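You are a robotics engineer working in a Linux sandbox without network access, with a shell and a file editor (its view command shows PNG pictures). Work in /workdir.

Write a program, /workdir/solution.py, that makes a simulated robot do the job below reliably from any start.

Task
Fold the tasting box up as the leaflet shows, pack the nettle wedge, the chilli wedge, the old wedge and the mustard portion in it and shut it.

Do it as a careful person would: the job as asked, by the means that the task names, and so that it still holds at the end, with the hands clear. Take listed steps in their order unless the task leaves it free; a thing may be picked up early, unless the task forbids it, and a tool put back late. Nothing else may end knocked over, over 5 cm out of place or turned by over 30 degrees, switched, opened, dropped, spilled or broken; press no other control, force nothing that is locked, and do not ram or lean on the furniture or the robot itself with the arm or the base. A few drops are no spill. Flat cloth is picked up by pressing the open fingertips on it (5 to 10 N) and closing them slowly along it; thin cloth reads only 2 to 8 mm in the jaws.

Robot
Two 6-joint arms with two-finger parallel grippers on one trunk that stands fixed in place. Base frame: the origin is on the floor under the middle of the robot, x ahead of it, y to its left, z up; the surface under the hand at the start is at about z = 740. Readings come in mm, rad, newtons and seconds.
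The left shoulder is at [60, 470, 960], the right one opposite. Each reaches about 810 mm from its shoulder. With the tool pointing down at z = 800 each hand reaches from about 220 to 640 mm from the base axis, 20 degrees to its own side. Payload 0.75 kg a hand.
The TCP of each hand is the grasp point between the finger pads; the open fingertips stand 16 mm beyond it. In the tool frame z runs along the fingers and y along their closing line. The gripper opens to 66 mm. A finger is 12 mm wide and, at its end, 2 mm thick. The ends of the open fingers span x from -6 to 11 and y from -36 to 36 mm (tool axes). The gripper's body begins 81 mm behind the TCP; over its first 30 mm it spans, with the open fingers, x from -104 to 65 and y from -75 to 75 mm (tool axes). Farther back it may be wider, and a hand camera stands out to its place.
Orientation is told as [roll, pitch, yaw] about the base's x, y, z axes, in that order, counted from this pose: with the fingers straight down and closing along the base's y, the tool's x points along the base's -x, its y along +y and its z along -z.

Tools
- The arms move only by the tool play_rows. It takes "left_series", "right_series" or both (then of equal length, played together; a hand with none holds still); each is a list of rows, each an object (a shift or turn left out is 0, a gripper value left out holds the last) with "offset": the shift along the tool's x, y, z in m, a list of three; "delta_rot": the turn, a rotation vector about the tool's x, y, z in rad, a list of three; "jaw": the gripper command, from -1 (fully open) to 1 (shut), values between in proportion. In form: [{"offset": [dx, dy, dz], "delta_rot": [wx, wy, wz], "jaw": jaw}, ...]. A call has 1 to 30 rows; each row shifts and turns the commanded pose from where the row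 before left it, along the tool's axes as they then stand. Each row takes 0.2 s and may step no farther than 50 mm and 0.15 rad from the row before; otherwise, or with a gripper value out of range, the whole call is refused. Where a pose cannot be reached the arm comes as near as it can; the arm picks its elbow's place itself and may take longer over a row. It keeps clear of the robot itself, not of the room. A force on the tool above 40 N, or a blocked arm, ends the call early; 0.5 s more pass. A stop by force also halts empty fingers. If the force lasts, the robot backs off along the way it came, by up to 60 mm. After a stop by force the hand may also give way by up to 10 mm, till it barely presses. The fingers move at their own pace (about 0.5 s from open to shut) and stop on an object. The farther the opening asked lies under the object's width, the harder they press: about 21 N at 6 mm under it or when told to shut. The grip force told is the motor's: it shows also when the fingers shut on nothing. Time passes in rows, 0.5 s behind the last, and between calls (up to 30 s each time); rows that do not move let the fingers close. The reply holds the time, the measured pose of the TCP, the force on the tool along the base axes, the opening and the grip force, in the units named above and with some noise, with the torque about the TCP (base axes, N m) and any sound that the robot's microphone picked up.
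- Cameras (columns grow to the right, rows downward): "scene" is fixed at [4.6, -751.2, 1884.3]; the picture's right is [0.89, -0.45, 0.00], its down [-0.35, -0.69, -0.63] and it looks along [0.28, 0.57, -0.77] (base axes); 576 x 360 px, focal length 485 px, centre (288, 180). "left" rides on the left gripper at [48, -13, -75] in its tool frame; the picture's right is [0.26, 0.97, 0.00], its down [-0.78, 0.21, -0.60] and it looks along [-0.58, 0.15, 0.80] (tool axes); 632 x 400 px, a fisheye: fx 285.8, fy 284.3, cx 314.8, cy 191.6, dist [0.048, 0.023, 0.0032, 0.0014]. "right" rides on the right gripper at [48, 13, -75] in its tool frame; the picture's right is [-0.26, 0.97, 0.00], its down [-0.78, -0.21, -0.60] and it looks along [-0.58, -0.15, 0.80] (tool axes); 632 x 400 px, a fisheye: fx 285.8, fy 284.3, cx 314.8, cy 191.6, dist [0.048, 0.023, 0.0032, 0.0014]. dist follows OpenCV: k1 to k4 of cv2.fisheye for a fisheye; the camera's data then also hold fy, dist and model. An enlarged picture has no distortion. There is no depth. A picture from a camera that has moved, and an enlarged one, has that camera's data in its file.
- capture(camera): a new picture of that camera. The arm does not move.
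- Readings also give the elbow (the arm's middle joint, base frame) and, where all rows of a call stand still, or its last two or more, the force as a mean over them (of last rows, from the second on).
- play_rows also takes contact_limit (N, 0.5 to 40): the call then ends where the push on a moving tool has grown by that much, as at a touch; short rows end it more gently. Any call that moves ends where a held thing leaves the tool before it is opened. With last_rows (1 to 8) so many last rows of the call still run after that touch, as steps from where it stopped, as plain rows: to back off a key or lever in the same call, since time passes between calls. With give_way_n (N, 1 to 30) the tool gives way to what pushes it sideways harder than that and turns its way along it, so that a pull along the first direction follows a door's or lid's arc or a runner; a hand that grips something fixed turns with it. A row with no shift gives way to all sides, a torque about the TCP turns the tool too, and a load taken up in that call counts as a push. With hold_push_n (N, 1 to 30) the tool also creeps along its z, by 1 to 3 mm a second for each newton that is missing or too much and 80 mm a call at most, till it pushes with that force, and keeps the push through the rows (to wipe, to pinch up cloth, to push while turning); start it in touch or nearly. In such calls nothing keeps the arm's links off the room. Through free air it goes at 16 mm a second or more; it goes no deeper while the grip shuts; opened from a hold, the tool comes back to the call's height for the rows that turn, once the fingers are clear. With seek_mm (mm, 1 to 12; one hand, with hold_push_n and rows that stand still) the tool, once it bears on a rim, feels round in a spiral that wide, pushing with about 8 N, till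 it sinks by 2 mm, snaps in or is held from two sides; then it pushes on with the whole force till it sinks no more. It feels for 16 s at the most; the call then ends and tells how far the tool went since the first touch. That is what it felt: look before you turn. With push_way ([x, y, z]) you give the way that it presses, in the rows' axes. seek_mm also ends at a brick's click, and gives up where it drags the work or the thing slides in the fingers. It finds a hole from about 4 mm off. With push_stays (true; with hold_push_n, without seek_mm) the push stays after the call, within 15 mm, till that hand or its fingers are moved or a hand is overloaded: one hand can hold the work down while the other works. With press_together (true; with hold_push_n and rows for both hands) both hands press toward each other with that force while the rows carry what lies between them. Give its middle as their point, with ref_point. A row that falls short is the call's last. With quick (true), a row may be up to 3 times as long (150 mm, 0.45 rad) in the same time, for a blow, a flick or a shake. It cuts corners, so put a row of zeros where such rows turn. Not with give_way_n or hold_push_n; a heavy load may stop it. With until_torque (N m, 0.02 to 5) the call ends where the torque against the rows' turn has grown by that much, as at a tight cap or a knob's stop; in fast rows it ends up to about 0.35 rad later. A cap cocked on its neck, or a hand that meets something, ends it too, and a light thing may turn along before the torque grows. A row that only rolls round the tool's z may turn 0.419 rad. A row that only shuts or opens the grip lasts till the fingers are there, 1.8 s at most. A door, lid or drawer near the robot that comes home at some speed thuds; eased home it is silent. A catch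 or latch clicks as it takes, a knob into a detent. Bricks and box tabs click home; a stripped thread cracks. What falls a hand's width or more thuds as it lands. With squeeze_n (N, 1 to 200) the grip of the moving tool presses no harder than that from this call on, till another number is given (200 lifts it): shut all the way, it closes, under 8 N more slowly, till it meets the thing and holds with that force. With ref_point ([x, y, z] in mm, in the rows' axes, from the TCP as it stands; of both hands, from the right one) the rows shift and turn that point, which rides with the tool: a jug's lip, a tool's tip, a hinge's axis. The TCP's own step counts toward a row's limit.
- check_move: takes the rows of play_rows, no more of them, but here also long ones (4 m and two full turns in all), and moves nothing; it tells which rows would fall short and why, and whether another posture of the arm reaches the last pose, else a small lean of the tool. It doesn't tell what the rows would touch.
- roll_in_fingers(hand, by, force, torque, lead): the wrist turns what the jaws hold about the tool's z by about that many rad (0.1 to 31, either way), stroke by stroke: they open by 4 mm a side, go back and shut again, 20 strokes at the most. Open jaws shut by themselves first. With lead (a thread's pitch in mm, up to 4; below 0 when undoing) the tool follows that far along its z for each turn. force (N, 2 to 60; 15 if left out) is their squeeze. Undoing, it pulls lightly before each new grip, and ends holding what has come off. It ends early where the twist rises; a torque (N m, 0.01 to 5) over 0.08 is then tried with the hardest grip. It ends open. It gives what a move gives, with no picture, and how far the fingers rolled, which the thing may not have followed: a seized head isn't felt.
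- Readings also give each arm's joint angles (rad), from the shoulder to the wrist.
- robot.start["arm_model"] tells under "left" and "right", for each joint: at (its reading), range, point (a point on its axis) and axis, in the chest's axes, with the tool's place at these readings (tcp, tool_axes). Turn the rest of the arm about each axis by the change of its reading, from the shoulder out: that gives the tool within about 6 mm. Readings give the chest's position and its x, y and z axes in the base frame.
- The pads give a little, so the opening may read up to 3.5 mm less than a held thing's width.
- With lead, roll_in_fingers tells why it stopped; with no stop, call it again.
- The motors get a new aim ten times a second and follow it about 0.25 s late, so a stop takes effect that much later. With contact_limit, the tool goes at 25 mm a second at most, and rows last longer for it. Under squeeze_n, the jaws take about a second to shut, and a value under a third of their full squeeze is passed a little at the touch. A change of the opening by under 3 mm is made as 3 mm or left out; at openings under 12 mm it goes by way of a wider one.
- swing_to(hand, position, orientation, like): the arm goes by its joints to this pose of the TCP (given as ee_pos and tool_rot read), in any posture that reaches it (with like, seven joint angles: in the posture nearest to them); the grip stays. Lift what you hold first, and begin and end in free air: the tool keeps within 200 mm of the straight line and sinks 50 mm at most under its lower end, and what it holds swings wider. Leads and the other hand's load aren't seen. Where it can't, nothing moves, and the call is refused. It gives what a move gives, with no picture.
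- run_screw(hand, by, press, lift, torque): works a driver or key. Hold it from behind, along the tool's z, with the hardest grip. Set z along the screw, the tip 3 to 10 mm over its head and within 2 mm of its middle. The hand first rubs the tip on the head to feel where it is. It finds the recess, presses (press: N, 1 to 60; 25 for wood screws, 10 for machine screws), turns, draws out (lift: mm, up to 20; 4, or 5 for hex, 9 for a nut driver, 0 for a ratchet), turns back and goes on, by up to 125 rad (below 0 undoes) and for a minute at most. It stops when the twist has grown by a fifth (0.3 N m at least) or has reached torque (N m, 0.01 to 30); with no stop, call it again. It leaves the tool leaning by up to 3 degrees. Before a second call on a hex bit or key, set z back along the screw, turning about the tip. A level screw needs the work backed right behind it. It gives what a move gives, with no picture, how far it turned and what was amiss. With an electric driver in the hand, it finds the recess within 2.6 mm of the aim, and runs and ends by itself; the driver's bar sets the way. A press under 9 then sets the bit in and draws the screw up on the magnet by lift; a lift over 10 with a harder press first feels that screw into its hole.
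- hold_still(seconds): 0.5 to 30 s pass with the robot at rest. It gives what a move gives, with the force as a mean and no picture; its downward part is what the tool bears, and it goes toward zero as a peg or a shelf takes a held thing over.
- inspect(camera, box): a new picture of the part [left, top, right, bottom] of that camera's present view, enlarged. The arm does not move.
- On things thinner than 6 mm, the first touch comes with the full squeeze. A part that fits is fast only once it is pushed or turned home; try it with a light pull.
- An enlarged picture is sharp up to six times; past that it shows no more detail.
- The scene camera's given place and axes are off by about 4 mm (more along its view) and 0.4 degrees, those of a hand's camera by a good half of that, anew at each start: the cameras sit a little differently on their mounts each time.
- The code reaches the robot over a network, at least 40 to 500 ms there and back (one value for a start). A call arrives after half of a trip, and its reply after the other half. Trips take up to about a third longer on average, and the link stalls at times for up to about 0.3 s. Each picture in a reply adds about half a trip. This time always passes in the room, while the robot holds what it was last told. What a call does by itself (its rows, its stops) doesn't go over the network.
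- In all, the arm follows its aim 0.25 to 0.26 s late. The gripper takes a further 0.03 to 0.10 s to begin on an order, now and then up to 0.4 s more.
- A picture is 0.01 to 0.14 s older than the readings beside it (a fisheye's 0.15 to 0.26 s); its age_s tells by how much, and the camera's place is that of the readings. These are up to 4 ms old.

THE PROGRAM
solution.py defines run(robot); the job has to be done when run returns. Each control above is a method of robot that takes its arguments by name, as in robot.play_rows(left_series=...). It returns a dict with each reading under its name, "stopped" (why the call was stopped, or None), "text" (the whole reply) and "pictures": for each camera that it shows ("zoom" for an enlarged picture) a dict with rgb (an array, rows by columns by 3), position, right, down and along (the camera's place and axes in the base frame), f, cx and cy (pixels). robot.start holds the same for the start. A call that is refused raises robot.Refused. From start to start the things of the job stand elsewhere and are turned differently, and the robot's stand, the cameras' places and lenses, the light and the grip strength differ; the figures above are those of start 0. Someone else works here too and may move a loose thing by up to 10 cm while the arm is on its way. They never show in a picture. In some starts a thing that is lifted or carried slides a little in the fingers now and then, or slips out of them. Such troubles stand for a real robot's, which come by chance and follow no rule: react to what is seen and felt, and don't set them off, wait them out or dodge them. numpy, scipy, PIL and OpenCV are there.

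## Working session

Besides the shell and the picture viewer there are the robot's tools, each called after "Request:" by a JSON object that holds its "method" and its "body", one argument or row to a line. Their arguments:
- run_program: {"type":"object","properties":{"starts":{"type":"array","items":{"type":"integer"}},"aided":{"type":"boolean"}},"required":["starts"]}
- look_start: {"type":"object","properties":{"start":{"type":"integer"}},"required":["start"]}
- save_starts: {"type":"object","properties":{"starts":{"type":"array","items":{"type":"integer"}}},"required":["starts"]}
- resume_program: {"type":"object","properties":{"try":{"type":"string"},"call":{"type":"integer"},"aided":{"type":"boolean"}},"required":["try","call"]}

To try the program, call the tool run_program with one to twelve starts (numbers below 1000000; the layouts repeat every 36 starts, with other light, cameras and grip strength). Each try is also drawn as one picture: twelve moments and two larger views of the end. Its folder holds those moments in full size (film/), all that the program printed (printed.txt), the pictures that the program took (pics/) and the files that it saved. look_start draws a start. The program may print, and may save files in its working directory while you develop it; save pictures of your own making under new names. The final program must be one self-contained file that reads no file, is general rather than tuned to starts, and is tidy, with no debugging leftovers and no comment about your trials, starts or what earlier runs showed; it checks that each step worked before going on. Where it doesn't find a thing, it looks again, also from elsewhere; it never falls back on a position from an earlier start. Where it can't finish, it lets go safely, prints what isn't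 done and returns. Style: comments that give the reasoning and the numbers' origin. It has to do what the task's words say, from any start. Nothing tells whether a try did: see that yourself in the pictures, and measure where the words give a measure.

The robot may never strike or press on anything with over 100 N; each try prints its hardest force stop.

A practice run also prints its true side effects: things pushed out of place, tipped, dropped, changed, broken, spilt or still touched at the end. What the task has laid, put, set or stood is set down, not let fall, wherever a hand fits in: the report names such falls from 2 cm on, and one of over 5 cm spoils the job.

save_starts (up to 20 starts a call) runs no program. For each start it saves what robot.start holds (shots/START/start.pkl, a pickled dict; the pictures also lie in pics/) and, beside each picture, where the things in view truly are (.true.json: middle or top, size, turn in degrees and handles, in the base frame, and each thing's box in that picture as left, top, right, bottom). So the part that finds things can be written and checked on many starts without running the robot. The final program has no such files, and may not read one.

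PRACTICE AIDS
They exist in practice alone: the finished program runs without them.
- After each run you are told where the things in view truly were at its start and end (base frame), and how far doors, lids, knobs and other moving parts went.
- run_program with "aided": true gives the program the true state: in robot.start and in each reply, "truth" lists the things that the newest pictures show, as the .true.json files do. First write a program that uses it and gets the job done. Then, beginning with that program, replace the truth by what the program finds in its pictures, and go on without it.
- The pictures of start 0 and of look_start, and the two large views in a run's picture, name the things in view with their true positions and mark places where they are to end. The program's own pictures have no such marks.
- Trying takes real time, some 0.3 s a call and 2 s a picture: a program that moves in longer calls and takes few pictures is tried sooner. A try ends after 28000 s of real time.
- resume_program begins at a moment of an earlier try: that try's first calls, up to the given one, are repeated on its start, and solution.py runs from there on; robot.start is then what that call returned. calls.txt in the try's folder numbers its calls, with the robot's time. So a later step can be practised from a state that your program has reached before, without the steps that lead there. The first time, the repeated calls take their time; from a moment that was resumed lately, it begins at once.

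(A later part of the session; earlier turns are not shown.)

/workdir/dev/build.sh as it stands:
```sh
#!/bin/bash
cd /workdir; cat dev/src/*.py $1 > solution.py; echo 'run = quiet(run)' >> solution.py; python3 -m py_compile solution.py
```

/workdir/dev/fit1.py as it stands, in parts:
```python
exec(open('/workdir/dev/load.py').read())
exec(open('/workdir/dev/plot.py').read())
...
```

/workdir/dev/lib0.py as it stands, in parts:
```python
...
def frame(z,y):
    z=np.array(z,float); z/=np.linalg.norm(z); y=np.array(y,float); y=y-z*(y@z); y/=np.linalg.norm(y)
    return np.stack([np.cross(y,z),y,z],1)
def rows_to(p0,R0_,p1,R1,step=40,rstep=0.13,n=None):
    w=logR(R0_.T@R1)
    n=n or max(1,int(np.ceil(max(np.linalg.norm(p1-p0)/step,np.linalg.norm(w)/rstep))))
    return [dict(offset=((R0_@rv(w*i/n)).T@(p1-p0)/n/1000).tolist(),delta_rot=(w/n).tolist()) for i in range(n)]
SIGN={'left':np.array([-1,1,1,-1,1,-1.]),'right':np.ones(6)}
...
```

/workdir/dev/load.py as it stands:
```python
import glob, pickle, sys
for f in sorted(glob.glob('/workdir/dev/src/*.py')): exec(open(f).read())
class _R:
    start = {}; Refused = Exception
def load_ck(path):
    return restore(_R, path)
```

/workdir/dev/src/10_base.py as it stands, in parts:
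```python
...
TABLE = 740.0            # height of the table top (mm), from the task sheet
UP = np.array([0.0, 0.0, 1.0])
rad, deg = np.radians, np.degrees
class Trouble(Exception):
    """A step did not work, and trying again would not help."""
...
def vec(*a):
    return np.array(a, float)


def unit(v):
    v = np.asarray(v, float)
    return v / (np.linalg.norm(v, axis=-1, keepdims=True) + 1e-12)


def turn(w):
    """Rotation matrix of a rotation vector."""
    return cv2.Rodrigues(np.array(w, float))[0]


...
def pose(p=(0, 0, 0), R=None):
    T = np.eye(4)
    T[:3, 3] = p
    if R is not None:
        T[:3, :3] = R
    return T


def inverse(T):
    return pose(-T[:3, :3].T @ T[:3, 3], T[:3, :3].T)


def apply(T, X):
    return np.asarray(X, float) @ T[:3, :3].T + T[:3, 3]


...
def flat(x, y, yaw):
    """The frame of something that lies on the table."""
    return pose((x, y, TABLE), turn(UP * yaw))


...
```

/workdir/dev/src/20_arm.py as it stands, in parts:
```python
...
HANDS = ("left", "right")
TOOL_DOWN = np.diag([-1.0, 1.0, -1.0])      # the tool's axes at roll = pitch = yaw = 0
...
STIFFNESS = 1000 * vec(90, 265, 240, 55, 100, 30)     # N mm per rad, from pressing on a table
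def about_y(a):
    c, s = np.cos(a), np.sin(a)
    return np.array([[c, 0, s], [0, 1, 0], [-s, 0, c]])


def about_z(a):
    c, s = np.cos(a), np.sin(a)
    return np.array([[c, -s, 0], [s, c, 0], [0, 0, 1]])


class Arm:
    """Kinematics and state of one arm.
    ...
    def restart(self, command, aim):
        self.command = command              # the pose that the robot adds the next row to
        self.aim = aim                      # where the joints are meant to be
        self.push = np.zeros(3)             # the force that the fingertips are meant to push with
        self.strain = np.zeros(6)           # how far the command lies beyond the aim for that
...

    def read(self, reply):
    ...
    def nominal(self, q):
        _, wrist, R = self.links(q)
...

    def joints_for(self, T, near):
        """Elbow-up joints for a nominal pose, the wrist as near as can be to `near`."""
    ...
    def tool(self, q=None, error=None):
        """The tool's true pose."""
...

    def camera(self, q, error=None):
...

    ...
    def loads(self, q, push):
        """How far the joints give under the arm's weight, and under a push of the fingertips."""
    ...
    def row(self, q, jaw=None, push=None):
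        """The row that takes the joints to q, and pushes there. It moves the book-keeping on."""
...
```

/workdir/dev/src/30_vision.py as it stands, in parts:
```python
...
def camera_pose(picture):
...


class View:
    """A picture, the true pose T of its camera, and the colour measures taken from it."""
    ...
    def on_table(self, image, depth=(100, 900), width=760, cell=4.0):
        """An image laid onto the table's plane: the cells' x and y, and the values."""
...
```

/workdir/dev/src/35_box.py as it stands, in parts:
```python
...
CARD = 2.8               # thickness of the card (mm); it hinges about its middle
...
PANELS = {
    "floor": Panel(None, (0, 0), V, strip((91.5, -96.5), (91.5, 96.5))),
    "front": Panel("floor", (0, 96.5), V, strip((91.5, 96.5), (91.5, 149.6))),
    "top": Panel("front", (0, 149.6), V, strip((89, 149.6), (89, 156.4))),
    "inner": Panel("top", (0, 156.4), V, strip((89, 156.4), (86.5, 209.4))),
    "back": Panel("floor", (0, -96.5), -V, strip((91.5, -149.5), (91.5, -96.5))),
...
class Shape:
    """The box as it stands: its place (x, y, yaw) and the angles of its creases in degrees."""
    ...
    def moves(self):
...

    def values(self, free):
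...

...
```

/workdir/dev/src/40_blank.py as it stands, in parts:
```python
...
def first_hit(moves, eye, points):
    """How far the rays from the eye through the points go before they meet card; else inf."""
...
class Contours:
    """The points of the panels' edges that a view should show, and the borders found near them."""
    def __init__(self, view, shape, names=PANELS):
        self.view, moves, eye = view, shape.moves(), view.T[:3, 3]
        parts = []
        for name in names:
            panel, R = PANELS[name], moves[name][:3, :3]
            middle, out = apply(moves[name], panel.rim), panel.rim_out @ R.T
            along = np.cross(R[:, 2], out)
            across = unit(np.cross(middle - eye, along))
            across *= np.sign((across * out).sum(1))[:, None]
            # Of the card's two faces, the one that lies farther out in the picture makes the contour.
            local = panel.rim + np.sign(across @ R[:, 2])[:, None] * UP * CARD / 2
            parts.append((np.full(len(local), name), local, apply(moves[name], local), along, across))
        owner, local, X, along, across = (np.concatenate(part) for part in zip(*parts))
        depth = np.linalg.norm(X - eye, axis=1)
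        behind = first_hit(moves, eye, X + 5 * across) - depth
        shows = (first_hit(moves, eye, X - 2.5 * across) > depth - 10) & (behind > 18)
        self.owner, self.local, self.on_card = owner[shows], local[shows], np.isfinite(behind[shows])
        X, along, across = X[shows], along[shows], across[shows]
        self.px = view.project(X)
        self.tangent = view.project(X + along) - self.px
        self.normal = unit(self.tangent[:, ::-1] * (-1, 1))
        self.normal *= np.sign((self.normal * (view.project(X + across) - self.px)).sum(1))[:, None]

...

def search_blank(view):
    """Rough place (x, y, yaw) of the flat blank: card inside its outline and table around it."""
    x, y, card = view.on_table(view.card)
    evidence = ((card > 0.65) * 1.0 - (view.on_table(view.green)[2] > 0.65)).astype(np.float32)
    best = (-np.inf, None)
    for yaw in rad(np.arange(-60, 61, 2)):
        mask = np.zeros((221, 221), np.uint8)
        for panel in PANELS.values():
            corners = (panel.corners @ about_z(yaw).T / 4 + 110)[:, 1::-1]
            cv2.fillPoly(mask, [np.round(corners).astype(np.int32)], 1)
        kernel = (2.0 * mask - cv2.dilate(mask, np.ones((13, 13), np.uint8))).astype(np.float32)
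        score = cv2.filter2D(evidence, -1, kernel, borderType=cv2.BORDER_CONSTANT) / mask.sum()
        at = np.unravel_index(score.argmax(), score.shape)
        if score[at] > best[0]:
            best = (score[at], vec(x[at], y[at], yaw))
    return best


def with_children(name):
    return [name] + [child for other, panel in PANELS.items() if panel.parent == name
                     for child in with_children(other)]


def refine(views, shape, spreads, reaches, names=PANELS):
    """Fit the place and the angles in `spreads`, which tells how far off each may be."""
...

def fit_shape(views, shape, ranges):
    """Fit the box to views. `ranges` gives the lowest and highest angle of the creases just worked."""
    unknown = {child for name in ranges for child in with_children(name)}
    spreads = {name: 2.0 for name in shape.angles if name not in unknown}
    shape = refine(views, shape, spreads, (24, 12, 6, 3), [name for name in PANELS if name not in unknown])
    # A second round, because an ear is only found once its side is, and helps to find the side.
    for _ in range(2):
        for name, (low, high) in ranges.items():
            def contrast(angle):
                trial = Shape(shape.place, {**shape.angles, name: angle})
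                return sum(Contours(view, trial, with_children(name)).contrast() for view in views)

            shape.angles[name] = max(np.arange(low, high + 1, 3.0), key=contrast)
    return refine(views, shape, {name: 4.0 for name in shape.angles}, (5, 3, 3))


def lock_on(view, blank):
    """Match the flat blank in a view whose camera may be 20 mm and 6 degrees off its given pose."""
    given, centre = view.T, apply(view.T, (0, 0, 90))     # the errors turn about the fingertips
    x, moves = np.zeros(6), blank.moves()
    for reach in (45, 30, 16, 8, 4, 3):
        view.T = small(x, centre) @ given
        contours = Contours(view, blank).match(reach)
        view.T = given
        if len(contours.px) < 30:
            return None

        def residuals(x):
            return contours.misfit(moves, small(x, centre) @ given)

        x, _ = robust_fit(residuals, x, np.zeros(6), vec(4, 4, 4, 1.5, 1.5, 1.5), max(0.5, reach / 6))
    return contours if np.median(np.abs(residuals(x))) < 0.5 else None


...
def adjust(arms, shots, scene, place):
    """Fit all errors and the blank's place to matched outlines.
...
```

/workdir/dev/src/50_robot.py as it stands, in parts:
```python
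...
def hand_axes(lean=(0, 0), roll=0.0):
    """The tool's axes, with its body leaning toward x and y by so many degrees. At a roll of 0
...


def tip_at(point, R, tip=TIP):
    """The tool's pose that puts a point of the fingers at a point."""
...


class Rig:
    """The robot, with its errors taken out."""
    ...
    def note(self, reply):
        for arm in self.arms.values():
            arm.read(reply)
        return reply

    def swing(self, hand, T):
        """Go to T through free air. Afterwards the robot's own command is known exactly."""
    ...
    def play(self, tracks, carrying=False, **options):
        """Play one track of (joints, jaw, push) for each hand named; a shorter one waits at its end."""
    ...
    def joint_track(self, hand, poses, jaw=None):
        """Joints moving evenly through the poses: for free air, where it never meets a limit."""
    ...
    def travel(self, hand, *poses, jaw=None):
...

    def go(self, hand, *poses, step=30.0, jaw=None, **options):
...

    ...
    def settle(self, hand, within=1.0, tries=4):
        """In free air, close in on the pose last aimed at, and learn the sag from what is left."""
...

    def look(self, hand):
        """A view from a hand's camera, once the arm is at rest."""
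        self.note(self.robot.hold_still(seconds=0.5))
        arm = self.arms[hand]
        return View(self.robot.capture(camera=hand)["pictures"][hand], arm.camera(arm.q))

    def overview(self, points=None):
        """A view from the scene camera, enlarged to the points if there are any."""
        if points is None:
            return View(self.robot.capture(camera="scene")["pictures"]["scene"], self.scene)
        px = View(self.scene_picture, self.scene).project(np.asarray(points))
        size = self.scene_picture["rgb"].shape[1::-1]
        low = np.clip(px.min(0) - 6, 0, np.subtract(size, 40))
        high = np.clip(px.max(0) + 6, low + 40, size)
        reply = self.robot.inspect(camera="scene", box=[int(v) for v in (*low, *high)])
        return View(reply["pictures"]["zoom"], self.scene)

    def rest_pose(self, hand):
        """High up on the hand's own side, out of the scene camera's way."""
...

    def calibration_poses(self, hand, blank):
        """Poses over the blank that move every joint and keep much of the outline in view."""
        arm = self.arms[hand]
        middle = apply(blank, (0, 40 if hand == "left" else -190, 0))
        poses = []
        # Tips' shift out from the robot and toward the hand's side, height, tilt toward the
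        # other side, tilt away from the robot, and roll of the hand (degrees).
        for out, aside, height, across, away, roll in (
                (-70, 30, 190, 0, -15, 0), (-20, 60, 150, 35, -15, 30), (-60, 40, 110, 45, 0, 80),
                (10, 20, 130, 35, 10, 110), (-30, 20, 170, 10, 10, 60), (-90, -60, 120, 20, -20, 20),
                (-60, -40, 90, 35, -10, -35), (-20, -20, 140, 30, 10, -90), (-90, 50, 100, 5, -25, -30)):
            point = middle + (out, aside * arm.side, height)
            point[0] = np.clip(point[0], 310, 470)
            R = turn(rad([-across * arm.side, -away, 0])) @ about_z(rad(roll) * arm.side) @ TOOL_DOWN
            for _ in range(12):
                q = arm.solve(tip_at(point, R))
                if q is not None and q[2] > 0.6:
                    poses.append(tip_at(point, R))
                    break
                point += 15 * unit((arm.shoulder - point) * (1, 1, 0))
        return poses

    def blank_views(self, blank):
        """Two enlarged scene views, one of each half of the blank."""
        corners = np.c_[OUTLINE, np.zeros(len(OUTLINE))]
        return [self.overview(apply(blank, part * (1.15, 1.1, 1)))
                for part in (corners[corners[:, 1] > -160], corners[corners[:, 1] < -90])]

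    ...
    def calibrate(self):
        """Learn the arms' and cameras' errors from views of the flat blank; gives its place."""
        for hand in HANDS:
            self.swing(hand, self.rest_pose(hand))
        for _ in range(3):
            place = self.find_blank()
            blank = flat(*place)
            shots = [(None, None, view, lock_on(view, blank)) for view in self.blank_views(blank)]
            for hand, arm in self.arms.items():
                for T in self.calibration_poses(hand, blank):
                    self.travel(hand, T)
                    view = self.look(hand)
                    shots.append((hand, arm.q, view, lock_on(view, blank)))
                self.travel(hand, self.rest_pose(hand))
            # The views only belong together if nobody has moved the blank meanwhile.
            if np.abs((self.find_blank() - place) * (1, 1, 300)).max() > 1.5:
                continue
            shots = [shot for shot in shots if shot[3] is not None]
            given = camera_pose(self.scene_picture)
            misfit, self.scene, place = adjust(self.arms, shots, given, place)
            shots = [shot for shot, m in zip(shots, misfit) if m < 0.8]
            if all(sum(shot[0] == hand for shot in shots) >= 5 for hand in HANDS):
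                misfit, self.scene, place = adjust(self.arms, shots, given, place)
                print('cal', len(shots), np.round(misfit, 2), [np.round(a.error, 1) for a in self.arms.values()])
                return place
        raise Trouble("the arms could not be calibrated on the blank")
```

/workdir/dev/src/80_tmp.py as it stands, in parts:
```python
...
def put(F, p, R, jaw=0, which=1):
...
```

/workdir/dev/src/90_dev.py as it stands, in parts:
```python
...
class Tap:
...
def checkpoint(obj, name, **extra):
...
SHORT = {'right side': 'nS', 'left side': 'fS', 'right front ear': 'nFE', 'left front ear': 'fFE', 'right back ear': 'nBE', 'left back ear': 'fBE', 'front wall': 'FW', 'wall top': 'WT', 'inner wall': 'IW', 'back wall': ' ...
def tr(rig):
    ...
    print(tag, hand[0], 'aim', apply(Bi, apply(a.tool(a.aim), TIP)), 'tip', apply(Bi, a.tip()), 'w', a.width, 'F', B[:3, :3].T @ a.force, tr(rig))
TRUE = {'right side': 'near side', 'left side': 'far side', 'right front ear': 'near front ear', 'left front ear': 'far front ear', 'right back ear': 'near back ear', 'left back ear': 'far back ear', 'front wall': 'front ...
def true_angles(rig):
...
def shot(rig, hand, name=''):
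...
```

View /workdir/dev/v.png

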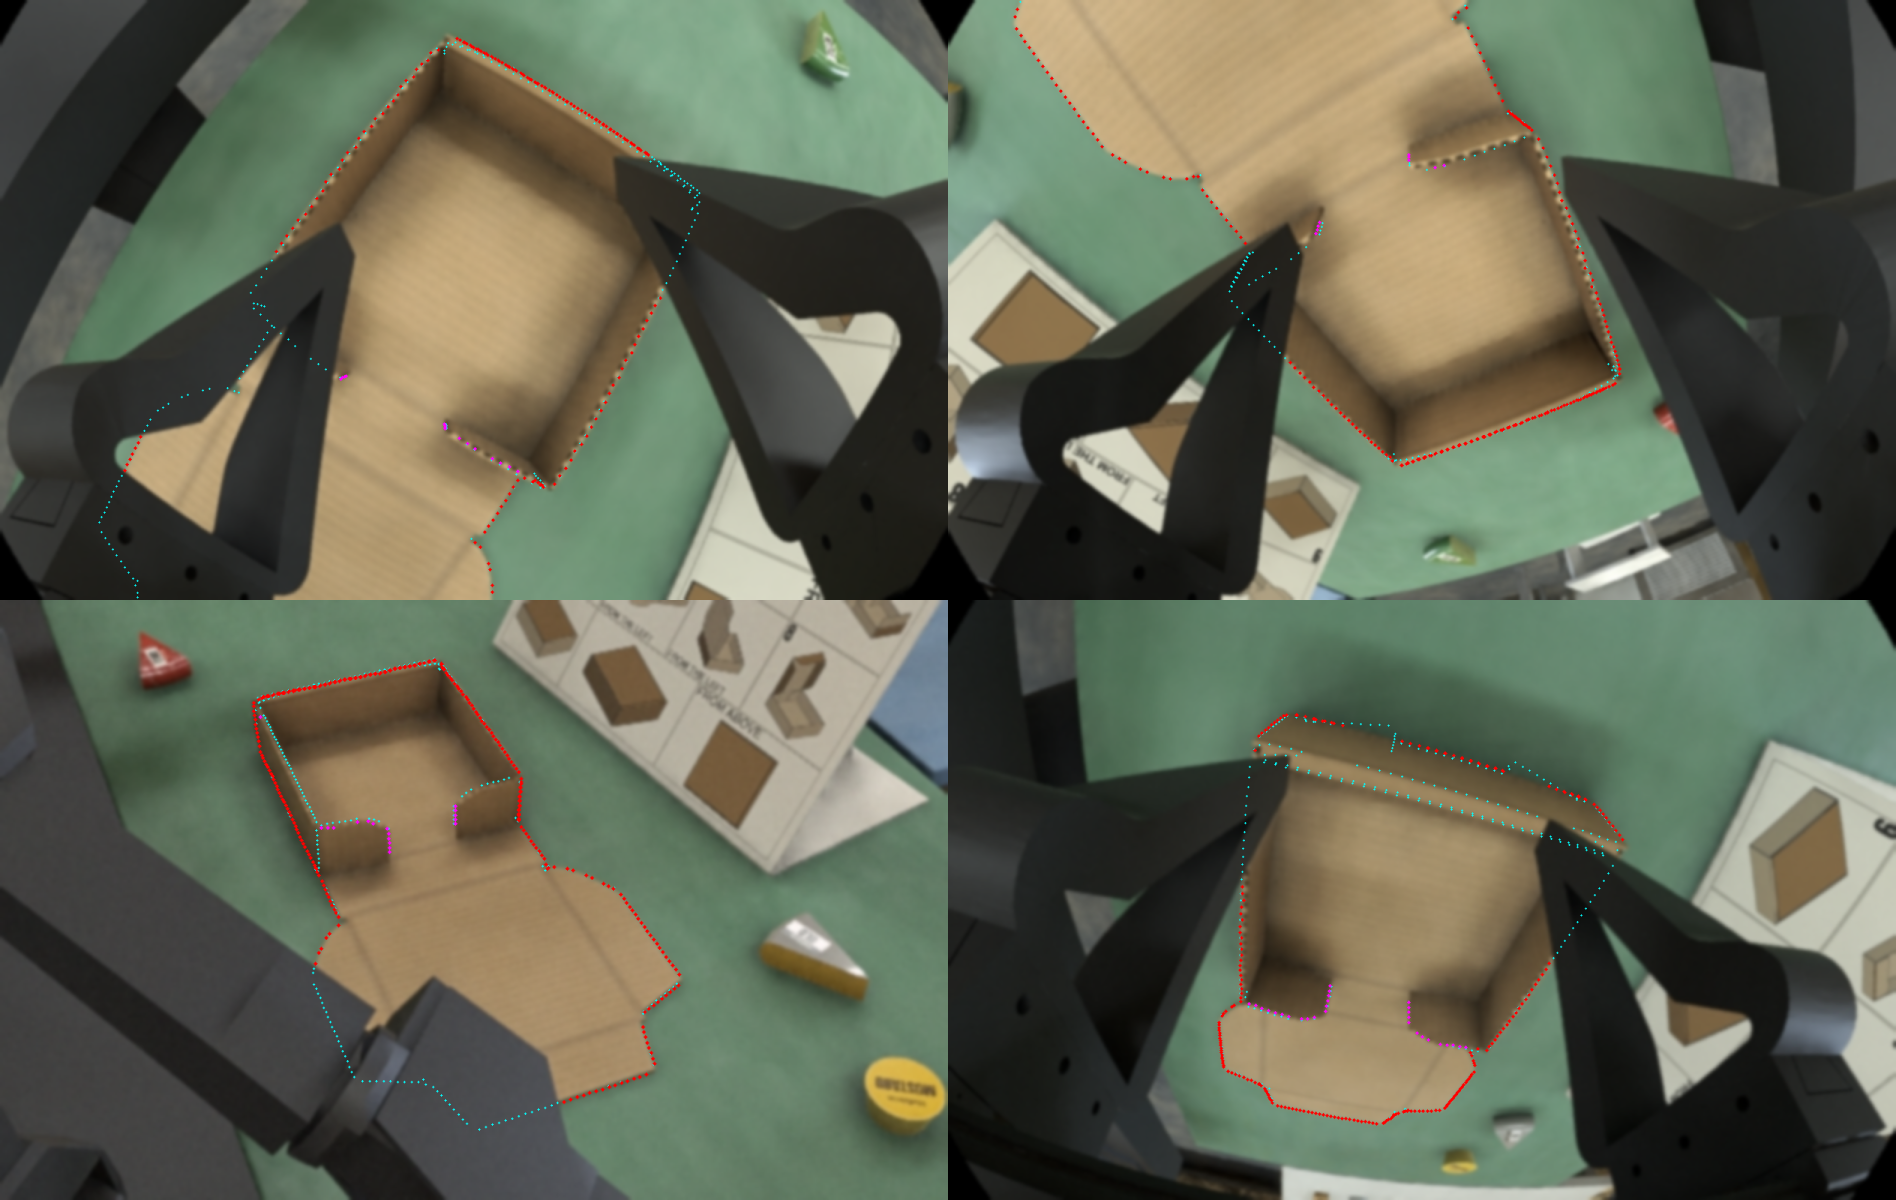

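```bash
cd /workdir; python3 - <<'E'
p='/workdir/dev/src/40_blank.py'; s=open(p).read()
s=s.replace('''        behind = first_hit(moves, eye, X + 5 * across) - depth
''','''        behind = np.minimum(*(first_hit(moves, eye, X + d * across) for d in (1, 5))) - depth
''')
s=s.replace(s[s.index("def search_blank"):s.index("def with_children")],'''def search(view, shape, turns):
    """Rough place of the box in a wide view: card inside its outline and table around it."""
    x, y, card = view.on_table(view.card)
    evidence = ((card > 0.65) * 1.0 - (view.on_table(view.green)[2] > 0.65)).astype(np.float32)
    ray = shape.frame[:3, 3] - view.T[:3, 3]
    best = (-np.inf, None)
    for yaw in shape.place[2] + rad(np.arange(-turns, turns + 1, 2)):
        mask = np.zeros((221, 221), np.uint8)
        for name, move in Shape((0, 0, yaw), shape.angles).moves().items():
            corners = apply(move, PANELS[name].corners)
            shadow = corners - np.outer((corners[:, 2] - TABLE) / ray[2], ray)
            cv2.fillPoly(mask, [np.round(shadow[:, 1::-1] / 4 + 110).astype(np.int32)], 1)
        kernel = (2.0 * mask - cv2.dilate(mask, np.ones((13, 13), np.uint8))).astype(np.float32)
        score = cv2.filter2D(evidence, -1, kernel, borderType=cv2.BORDER_CONSTANT) / mask.sum()
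        at = np.unravel_index(score.argmax(), score.shape)
        if score[at] > best[0]:
            best = (score[at], Shape((x[at], y[at], yaw), shape.angles))
    return best


''')
s=s.replace(s[s.index("def fit_shape"):s.index("def lock_on")],'''def fit_shape(views, shape, ranges, fixed=()):
    """Fit the box to views. `ranges` gives the lowest and highest angle of the creases just worked."""
    unknown = {child for name in ranges for child in with_children(name)}
    loose = [name for name in {**shape.angles, **ranges} if name not in fixed]
    shape = refine(views, shape, {name: 2.0 for name in loose if name not in unknown}, (24, 12, 6, 3),
                   [name for name in PANELS if name not in unknown])
    # A second round, because an ear is only found once its side is, and helps to find the side.
    for _ in range(1 + (len(ranges) > 1)):
        for name, (low, high) in ranges.items():
            def contrast(angle):
                trial = Shape(shape.place, {**shape.angles, name: angle})
                return sum(Contours(view, trial, with_children(name)).contrast() for view in views)

            shape.angles[name] = max(np.arange(low, high + 1, 3.0), key=contrast)
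    return refine(views, shape, dict.fromkeys(loose, 4.0), (5, 3, 3))


''')
open(p,'w').write(s)
p='/workdir/dev/src/50_robot.py'; s=open(p).read()
s=s.replace(s[s.index("    def blank_views"):],'''    def close_ups(self, shape):
        """Two enlarged scene views, one of each half of the box."""
        corners = shape.corners()
        v = apply(inverse(shape.frame), corners)[:, 1]
        return [self.overview(part) for part in (corners[v > -160], corners[v < -90])]

    def find(self, shape, turns=60):
        """The box, wherever it may be, from the scene camera."""
        score, shape = search(self.overview(), shape, turns)
        if score < 0.35:
            raise Trouble("the box is not to be seen")
        return refine(self.close_ups(shape), shape, {}, (24, 12, 6, 3, 3))

    def calibrate(self):
        """Learn the arms' and cameras' errors from views of the flat blank; gives its place."""
        for hand in HANDS:
            self.swing(hand, self.rest_pose(hand))
        for _ in range(3):
            blank = self.find(Shape((400, 0, 0)))
            shots = [(None, None, lock_on(view, blank)) for view in self.close_ups(blank)]
            for hand, arm in self.arms.items():
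                for T in self.calibration_poses(hand, blank.frame):
                    self.travel(hand, T)
                    view = self.look(hand)
                    shots.append((hand, arm.q, lock_on(view, blank)))
                self.travel(hand, self.rest_pose(hand))
            # The views only belong together if nobody has moved the blank meanwhile.
            if np.abs((self.find(blank).place - blank.place) * (1, 1, 300)).max() > 1.5:
                continue
            shots = [shot for shot in shots if shot[2] is not None]
            given = camera_pose(self.scene_picture)
            misfit, self.scene, place = adjust(self.arms, shots, given, blank.place)
            shots = [shot for shot, m in zip(shots, misfit) if m < 0.8]
            if all(sum(shot[0] == hand for shot in shots) >= 5 for hand in HANDS):
                misfit, self.scene, place = adjust(self.arms, shots, given, place)
                log('cal', len(shots), np.round(np.array(misfit) * 100), [np.round(a.error, 1) for a in self.arms.values()])
                return Shape(place)
        raise Trouble("the arms could not be calibrated on the blank")
''')
s=s.replace("low = np.clip(px.min(0) - 6,","low = np.clip(px.min(0) - 9,").replace("high = np.clip(px.max(0) + 6,","high = np.clip(px.max(0) + 9,")
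open(p,'w').write(s)
E
cat > dev/src/60_fold.py <<'E'


# ---------------------------------------------------------------------------------------------
# Folding
# ---------------------------------------------------------------------------------------------

OTHER = {"left": "right", "right": "left"}
NONE = np.zeros(3)


def astride(F, lean, tilt, toward, mount):
    """The tool's axes with the jaws closing across the crease F.

    The hand leans in over the crease by `lean`, and along it by `tilt` toward the direction
    `toward`; its bulky camera mount sticks out that way if `mount` is 1, and the other way if -1.
    """
    s = np.sign(F[:3, 1] @ toward)
    x = vec(0, -s * mount, 0)
    return (F[:3, :3] @ about_y(-rad(lean)) @ turn(vec(-s * rad(tilt), 0, 0))
            @ np.stack([x, np.cross(-UP, x), -UP], 1))


def fingertip(R, jaw=0, toward=UP):
    """The lowest corner, in the tool frame, of the pad of the finger that lies `toward`."""
    return vec(3 - 7 * np.clip(R[2, 0] * 20, -1, 1), np.sign(R[:, 1] @ toward) * jaw / 2, 16)


def finger_at(F, point, R, jaw=0, which=1):
    """The pose that puts the outer (1) or inner (-1) finger at a point of the crease frame F."""
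    return tip_at(apply(F, point), R, fingertip(R, jaw, which * F[:3, 0]))


class Folder:
    """Folds the box with both hands, and keeps track of its shape."""

    def __init__(self, rig, shape):
        self.rig, self.shape = rig, shape
        self.fixed = []             # creases that are locked, and hidden inside the front wall
        self.middle = 0.0           # the place along v that the work is at
        self.holder = None

    def angle(self, name):
        return self.shape.angles.get(name, 0.0)

    def crease(self, name, at):
        """The frame of a crease whose parent panel lies flat, at a place along it."""
        C = PANELS[name].crease.copy()
        C[int(abs(C[1, 1]) > 0.5), 3] = at
        return self.shape.frame @ C

    def own_side(self, hand):
        return V * self.rig.arms[hand].side

    def finger(self, hand, F, which=1):
        """Where a finger is, in the frame F."""
        arm = self.rig.arms[hand]
        T = inverse(F) @ arm.tool()
        return apply(T, fingertip(T[:3, :3], arm.width, U * which))

    # Looking

    def watch_pose(self, hand):
        """High over the work, the camera looking across it between the open fingers."""
        side = self.rig.arms[hand].side
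        return tip_at(apply(self.shape.frame, (0, self.middle + 160 * side, 190)), hand_axes(roll=-90 * side))

    def withdraw(self):
        self.rig.play({hand: self.rig.joint_track(hand, [self.watch_pose(hand)], 66) for hand in HANDS})

    def see(self, **ranges):
        """Measure the box anew. Names and ranges of creases that may have moved far can be given."""
        ranges = {name.replace("_", " "): limits for name, limits in ranges.items()}
        for _ in range(3):
            self.withdraw()
            views = self.rig.look(*HANDS)
            shape = fit_shape(views, self.shape, ranges, self.fixed)
            dev_seen(self, views, shape, ranges)
            if shape.support > 120:
                self.shape = shape
                return
            self.rig.rest()
            self.shape = self.rig.find(self.shape, 30)
        raise Trouble("the box cannot be made out")

    # Holding and pushing

    def hold(self, hand, at, jaw=40, tilt=30, press=24):
        """Press a flat panel onto the table. The pads only grip up to a tilt of about 35 degrees."""
        F = self.shape.frame @ crease((*at, 0), U)
        R = astride(F, 0, tilt, self.own_side(hand), 1)
        self.rig.travel(hand, finger_at(F, UP * 100, R), jaw=jaw)
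        self.rig.go(hand, finger_at(F, UP * 14, R), step=20)
        self.rig.settle(hand)
        self.rig.go(hand, finger_at(F, UP * 4.3, R), *[(finger_at(F, UP * CARD, R), jaw, -press * UP)] * 2, step=5)
        self.holder = (hand, press)

    def release(self):
        if self.holder:
            arm = self.rig.arms[self.holder[0]]
            T = arm.tool(arm.aim)
            self.rig.go(arm.name, T, pose(UP * 100) @ T)
            self.holder = None

    def work(self, *goals, step=5, **options):
        """Move the free hand, while the holder pushes back against it so that the box stays put."""
        holder, press = self.holder
        track = self.rig.track(OTHER[holder], goals, step)
        aim = self.rig.arms[holder].aim
        return self.rig.play({OTHER[holder]: track,
                              holder: [(aim, None, -press * UP - 0.7 * push * (1, 1, 0)) for _, _, push in track]},
                             **options)

    def start_fold(self, name, at, top=33, squeeze=13):
        """Give a panel that lies flat its first bend.

        One finger presses on the card just inside the crease, the other is squeezed against the
        panel's cut edge, and the hand leans over, so that friction takes the edge up with it.
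        """
        hand = OTHER[self.holder[0]]
        rig, arm, F, length = self.rig, self.rig.arms[hand], self.crease(name, at), PANELS[name].length
        out, wide = F[:3, 0], length + 10.5
        toward = self.own_side(hand) if abs(out[0]) > 0.5 else U

        def outer(x, z, lean=-4):
            return finger_at(F, (x, 0, z), astride(F, lean, 0, toward, 1), wide, 1)

        rig.travel(hand, outer(length + 5, 100), jaw=wide)
        rig.go(hand, outer(length + 5, 6), step=20)
        rig.settle(hand, 0.8)
        # The edge is only 2.8 mm high, so the outer finger feels for it along the table.
        feel = -4 * UP - 5 * out
        self.work((outer(length + 5, 1), wide, NONE), (outer(length + 4, 0), wide, -4 * UP),
                  *[(outer(length, 0), wide, feel)] * 3)
        edge = self.finger(hand, F)[0]
        dev_note(self, hand, F, 'edge')

        def inner(lean):
            return finger_at(F, (edge - wide, 0, CARD), astride(F, lean, 0, toward, 1), wide, -1)

        self.work((outer(edge, 0, -3), wide, feel), *[(inner(-2), wide, feel - 4 * UP)] * 2)
        self.work(*[(inner(-2), 0, feel - 4 * UP)] * 6, squeeze_n=5)
        push = -24 * UP - 6 * out
        self.work((inner(-0.5), 0, feel - 8 * UP), (inner(0), 0, push))
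        self.work(*[(inner(0), 0, push)] * 3, squeeze_n=squeeze)
        dev_note(self, hand, F, 'sq')
        for lean in range(6, top + 4, 6):
            self.work((inner(lean - 3), 0, push), (inner(min(lean, top)), 0, push))
            dev_note(self, hand, F, f'{lean}')
            if arm.width < length - 8:      # the edge has slipped off the pad
                break
        else:
            self.work((inner(top * 0.66), 0, push), (inner(top / 3), 0, push))
        T, wide = arm.tool(), min(arm.width + 8, 66)
        self.work((T, 0, -12 * UP))
        self.work(*[(T, wide, -12 * UP)] * 3, (T, wide, NONE), (pose(UP * 30) @ T, wide, NONE),
                  step=15, squeeze_n=200)
        rig.go(hand, outer(length, 110, 0))

    def push_over(self, name, at, top, dwell=10):
        """Push a side or wing over to `top` degrees with the pad of the outer finger, and hold it
        there: the crease creeps for about ten seconds."""
        hand = OTHER[self.holder[0]]
        rig, F, length, start = self.rig, self.crease(name, at), PANELS[name].length, self.angle(name)
        R = astride(F, -6, 42, self.own_side(hand), -1)
        radius = length - 11

        def pad(x, z):
            return finger_at(F, (x, 0, z), R, 66)

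        def arc(angle, r=radius, force=0):
            c, s = np.cos(rad(angle)), np.sin(rad(angle))
            return pad(r * c + CARD / 2 * s, CARD / 2 * (1 - c) + r * s), 66, force * (F[:3, :3] @ vec(-s, 0, c))

        behind = max(length * np.cos(rad(start)) + 8, 12)
        rig.travel(hand, pad(behind, 100), jaw=66)
        rig.go(hand, pad(behind, np.interp(start, (20, 70), (4, 30))), step=20)
        rig.settle(hand)
        # While the panel is low the finger rises with its edge, which would otherwise jam on the pad.
        way = [(8, radius - 2, 0), (20, radius - 6, 0), (40, radius - 6, 0), (60, radius - 4, 0),
               (80, radius, 1), (100, radius, 2), (120, radius, 3)]
        rig.go(hand, *[arc(*step) for step in way if start - 15 < step[0] < top - 5], arc(top, force=4), step=5)
        dev_note(self, hand, F, 'top')
        force, since, reached = 4.0, None, 0.0
        for _ in range(40):
            x, _, z = self.finger(hand, F)
            angle = deg(np.arctan2(z - CARD / 2, x)) + 2
            reached = max(reached, angle)
            if since is None and angle > top - 1.5:
                since, force = rig.time, force * 0.75
            if since is not None and rig.time - since > dwell:
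                break
            force = np.clip(force + np.clip(0.4 * (top - angle), -3, 2), 0, 20)
            rig.go(hand, arc(top, force=force))
        dev_note(self, hand, F, f'held {reached:.0f} f{force:.0f}')
        rig.go(hand, *[arc(angle) for angle in (120, 100, 80, 65) if angle < top], pad(25, 100), step=10)
        return reached

    def slide(self, goal, spots, press=8):
        """Slide the box over the table, with a fingertip of each hand pressing on a flat panel."""
        rig, place = self.rig, self.shape.place

        def at(hand, place, z):
            return tip_at(apply(flat(*place), (*spots[hand], z)), about_z(place[2]) @ TOOL_DOWN)

        def both(goals, step):
            rig.play({hand: rig.track(hand, goals(hand), step) for hand in HANDS})

        rig.play({hand: rig.joint_track(hand, [at(hand, place, 100)], 30) for hand in HANDS})
        both(lambda hand: [at(hand, place, 14)], 20)
        both(lambda hand: [at(hand, place, 4), (at(hand, place, CARD), 30, -press * UP)], 5)
        shifts = {hand: (at(hand, goal, 0) - at(hand, place, 0))[:3, 3] for hand in HANDS}
        count = int(max(map(np.linalg.norm, shifts.values())) / 8) + 1
        # Card slides on this table with a friction of 0.47, half of that under the pads.
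        both(lambda hand: [(at(hand, between_places, CARD), 30, press * (0.47 * unit(shifts[hand]) - UP))
                           for between_places in np.linspace(place, goal, count + 1)[1:]]
             + [(at(hand, goal, CARD), 30, -press * UP), at(hand, goal, CARD), at(hand, goal, 100)], 20)
        self.shape = Shape(goal, self.shape.angles)
E
python3 - <<'E'
p='/workdir/dev/src/50_robot.py'; s=open(p).read()
s=s.replace('''        for arm in self.arms.values():
            arm.read(reply)
        return reply''','''        for arm in self.arms.values():
            arm.read(reply)
        self.time = reply["time_s"]
        return reply''')
s=s.replace(s[s.index("    def look(self, hand)"):s.index("    def overview")],'''    def look(self, *hands):
        """Views from the hands' cameras, once the arms are at rest."""
        self.note(self.robot.hold_still(seconds=0.5))
        return [View(self.robot.capture(camera=hand)["pictures"][hand], self.arms[hand].camera(self.arms[hand].q))
                for hand in hands]

''')
s=s.replace("view = self.look(hand)\n","view, = self.look(hand)\n")
s=s.replace('''    def calibration_poses''','''    def rest(self):
        self.play({hand: self.joint_track(hand, [self.rest_pose(hand)]) for hand in HANDS})

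    def calibration_poses''')
open(p,'w').write(s)
E
cat >> dev/src/90_dev.py <<'E'
log = print
def short(k): return {v: SHORT[t] for t, v in TRUE.items()}.get(k, k)
def dev_seen(f, views, shape, ranges):
    rig = f.rig; t = true_angles(rig); n = rig.robot.n
    print(f'SEE {n} {shape.values([])} n{shape.support}', ' '.join(f"{short(k)}={a:.0f}" + (f"({t[k]:.0f})" if k in t else '') for k, a in shape.angles.items() if k not in f.fixed), tr(rig)[:32] if t else '')
    pickle.dump(dict(views=[(v.lens, v.T, cv2.imencode('.png', np.clip(v.raw, 0, 255).astype('u1'))[1]) for v in views], before=(f.shape.place, f.shape.angles), after=(shape.place, shape.angles), ranges=ranges, fixed=list(f.fixed), truth=t), open(f'see_{n:04d}.pkl', 'wb'))
def dev_note(f, hand, F, tag):
    rig = f.rig; a, b = f.finger(hand, F, -1), f.finger(hand, F, 1); t = rig.robot.truth
    ch = ' '.join(f"{v}={t[k]['now']:.0f}" for k, v in SHORT.items() if k in t and t[k]['n'] == rig.robot.n and abs(t[k]['now'] - f.angle(TRUE[k])) > 2.5)
    print(f"  {tag}: in({a[0]:.1f},{a[2]:.1f}) out({b[0]:.1f},{b[2]:.1f}) g{rig.robot.last.get(hand + '_grasp_force', 0):.0f} F{F[:3, :3].T @ felt(rig.arms[hand])} {ch}")
def felt(a):
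    J = np.stack([a.loads(a.q, d)[1] for d in np.eye(3)], 1)
    w = STIFFNESS / STIFFNESS.max()
    return np.linalg.lstsq(J * w[:, None] ** 0.5, (a.aim + a.strain - a.q) * w ** 0.5, rcond=None)[0]
_vinit = View.__init__
def _vi(self, picture, T): _vinit(self, picture, T); self.raw = picture['rgb']
View.__init__ = _vi
def truthB(rig):
    b = rig.robot.truth['tasting box']; return flat(b['centre'][0], b['centre'][1], rad(b['yaw'] - 180))
E
mv dev/src/80_tmp.py dev/old/80_tmp.py
cat > dev/exp/e32.py <<'E'
def side(f, name, s, tops):
    key = name.replace(' ', '_'); ears = {f"{name.split()[0]}_{e}_ear": (-60, 20) for e in ('front', 'back')}
    for k in range(3):
        f.hold('right', (0, -15), press=26); f.start_fold(name, 70); f.release(); f.see(**{key: (-3, 45)})
        if f.angle(name) > 9: break
    for top in tops:
        f.hold('right', (0, 25), press=22); f.push_over(name, 43, top); f.release(); f.see(**{key: (20, 110)}, **(ears if top > 140 else {}))
def run(robot):
    rig = Rig(Tap(robot)); rig.mute = True
    f = Folder(rig, rig.calibrate()); goal = vec(400, 60, 0); print(f.shape.values([]), tr(rig)); rig.mute = False
    checkpoint(f, 'cal')
    for k in range(3):
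        if np.abs((f.shape.place - goal) * (1, 1, 200)).max() < 5: break
        f.slide(goal, {'left': (20, 150), 'right': (30, -230)}); f.see()
    checkpoint(f, 'drag')
    side(f, 'far side', 1, (130, 150))
    checkpoint(f, 'far')
    side(f, 'near side', -1, (150,))
    checkpoint(f, 'sides')
E
cat > dev/dry.py <<'E'
"""python3 dev/dry.py dev/exp/eN.py : runs the experiment's motions without the robot"""
import sys
exec(open('/workdir/dev/load.py').read())
LIM = {}
def _dry(self, tracks, **o):
    for h, t in tracks.items():
        a = self.arms[h]
        for s in t:
            r = a.row(*s)
            if np.linalg.norm(r['offset']) > 0.05 or np.linalg.norm(r['delta_rot']) > 0.15: print('ROW TOO LONG', h, np.round(r['offset'], 3), np.round(r['delta_rot'], 3))
            lo, hi = LIM.get(h, (s[0], s[0])); LIM[h] = (np.minimum(lo, s[0]), np.maximum(hi, s[0]))
        a.q = a.aim; a.width = a.width if a.jaw is None else max(a.jaw, 50 if a.jaw == 0 and getattr(self, 'wide0', 1) else 0)
    self.robot.n += 1; self.time = getattr(self, 'time', 0) + 0.7 + 0.2 * max(map(len, tracks.values()))
    return {'text': '', 'stopped': None}
_play = _dry
Rig.note = lambda s, r: r
Tap.hold_still = lambda s, **k: {}
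dev_note = snap = shot = checkpoint = lambda *a, **k: None
AFTER = []
def _see(self, **ranges):
    self.withdraw()
    for k, (lo, hi) in ranges.items():
        k = k.replace('_', ' '); self.shape.angles[k] = -20 if 'ear' in k and lo < -30 and hi < 50 else 18 if hi < 60 else 88
    self.rig.devB, self.rig.devang = self.shape.frame, self.shape.angles
Folder.see = _see
def fresh(place=(400, 60, 0), angles={}):
    rig = Rig.__new__(Rig); st_ = pickle.load(open('/workdir/shots/33/start.pkl', 'rb')); _R.start = st_; Rig.__init__(rig, Tap(_R))
    for h in HANDS: a = rig.arms[h]; a.q = a.solve(rig.rest_pose(h)); a.restart(a.nominal(a.q), a.q)
    rig.time = 0; f = Folder(rig, Shape(place, angles)); rig.devB, rig.devang = f.shape.frame, f.shape.angles; return f
_solve = Arm.solve
def solve(self, T, near=None):
    q = _solve(self, T, near)
    if q is None:
        q2 = self.joints_for(T, near); print('   no solution', self.name, np.round(T[:3, 3]), None if q2 is None else np.round(deg(q2)))
    return q
Arm.solve = solve
exec(open(sys.argv[1]).read())
try:
    if len(sys.argv) > 2: exec(sys.argv[2])
    else: run(_R)
finally:
    for h, (lo, hi) in LIM.items(): print(h, np.round(deg(lo)), np.round(deg(hi)))
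E
python3 dev/dry.py dev/exp/e32.py "f=fresh(); f.see(); side(f,'far side',1,(130,150)); print('near'); side(f,'near side',-1,(150,)); print(f.rig.time, f.rig.robot.n)"
```

```text
   !! call 16 {'l.cam-r.cam': 10, 'r.cam-l.cam': 9}
   !! call 17 {'l.cam-r.cam': 9, 'l-q6': 3, 'r.cam-l.cam': 9}
   !! call 18 {'r.cam-l.cam': 10}
   !! call 49 {'l.finger-r.cam': 0, 'l.cam-far front ear': 8, 'r.cam-l.finger': 1, 'l.finger-r.finger': 3}
   !! call 50 {'l.fbase-far front ear': 5}
   !! call 51 {'l.fbase-far front ear': 8}
   !! call 63 {'l.fbase-far front ear': 5, 'l.fbase-far side': 10}
near
   !! call 80 {'l.cam-r.cam': 10, 'r.cam-l.cam': 9}
   !! call 81 {'l.cam-r.cam': 9, 'r.cam-l.cam': 9}
   !! call 82 {'r.cam-l.cam': 10}
237.7999999999995 108
left [ -58.  -10.   38. -122.   23. -172.] [-16.  63. 130.  46.  89. 162.]
right [ 17.  -9.  51.   0.  39. -42.] [ 53.  61. 116.  31.  82. 134.]
```

```bash
cd /workdir; python3 - <<'E'
p='/workdir/dev/src/60_fold.py'; s=open(p).read()
s=s.replace('''        for lean in range(6, top + 4, 6):
            self.work((inner(lean - 3), 0, push), (inner(min(lean, top)), 0, push))
            dev_note(self, hand, F, f'{lean}')
            if arm.width < length - 8:      # the edge has slipped off the pad
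                break
        else:
            self.work((inner(top * 0.66), 0, push), (inner(top / 3), 0, push))
''','''        leans = [lean for lean in range(3, top + 1, 3) if arm.solve(inner(lean + 1), arm.aim) is not None]
        for i in range(0, len(leans), 2):
            self.work(*[(inner(lean), 0, push) for lean in leans[i:i + 2]])
            dev_note(self, hand, F, f'{leans[i:i + 2]}')
            if arm.width < length - 8:      # the edge has slipped off the pad
                break
        else:
            self.work((inner(leans[-1] * 0.66), 0, push), (inner(leans[-1] / 3), 0, push))
''')
s=s.replace('''        rig.travel(hand, pad(behind, 100), jaw=66)
        rig.go(hand, pad(behind, np.interp(start, (20, 70), (4, 30))), step=20)
''','''        low = pad(behind, np.interp(start, (20, 70), (4, 30)))
        rig.travel(hand, backed(low, 120), jaw=66)
        rig.go(hand, low, step=20)
''')
s=s.replace('''pad(25, 100), step=10)''','''backed(pad(25, 40), 90), step=10)''')
s=s.replace('''class Folder:''','''def backed(T, distance):
    """The pose T, drawn back along the fingers."""
    return T @ pose(-UP * distance)


class Folder:''')
open(p,'w').write(s)
E
sed -i "s/f.hold('right', (0, -15), press=26)/f.hold('right', (0, -15), jaw=56, press=26)/; s/(0, 25), press=22/(0, 22), press=22/" dev/exp/e32.py
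python3 dev/dry.py dev/exp/e32.py "f=fresh(); f.see(); side(f,'far side',1,(130,150)); print('near'); side(f,'near side',-1,(150,)); print(f.rig.time, f.rig.robot.n)"; dev/build.sh dev/exp/e32.py
```

```text
   no solution left [499. 133. 774.] [ -46.   43.   89.   49.   32. -174.]
   !! call 16 {'l.cam-r.cam': 10, 'r.cam-l.cam': 9}
   !! call 17 {'l.cam-r.cam': 10, 'r.cam-l.cam': 10}
   !! call 48 {'l.cam-far front ear': 8}
   !! call 49 {'l.fbase-far front ear': 5}
   !! call 50 {'l.fbase-far front ear': 8}
   !! call 62 {'l.fbase-far front ear': 5, 'l.fbase-far side': 10}
near
   !! call 79 {'l.cam-r.cam': 10, 'r.cam-l.cam': 9}
   !! call 80 {'l.cam-r.cam': 9, 'r.cam-l.cam': 9}
   !! call 81 {'r.cam-l.cam': 10}
239.49999999999955 107
left [ -58.  -10.   38. -122.   26. -164.] [-16.  63. 142.  39.  89. 162.]
right [ 17.  -9.  53.   0.  39. -42.] [ 53.  60. 116.  31.  82. 133.]
```

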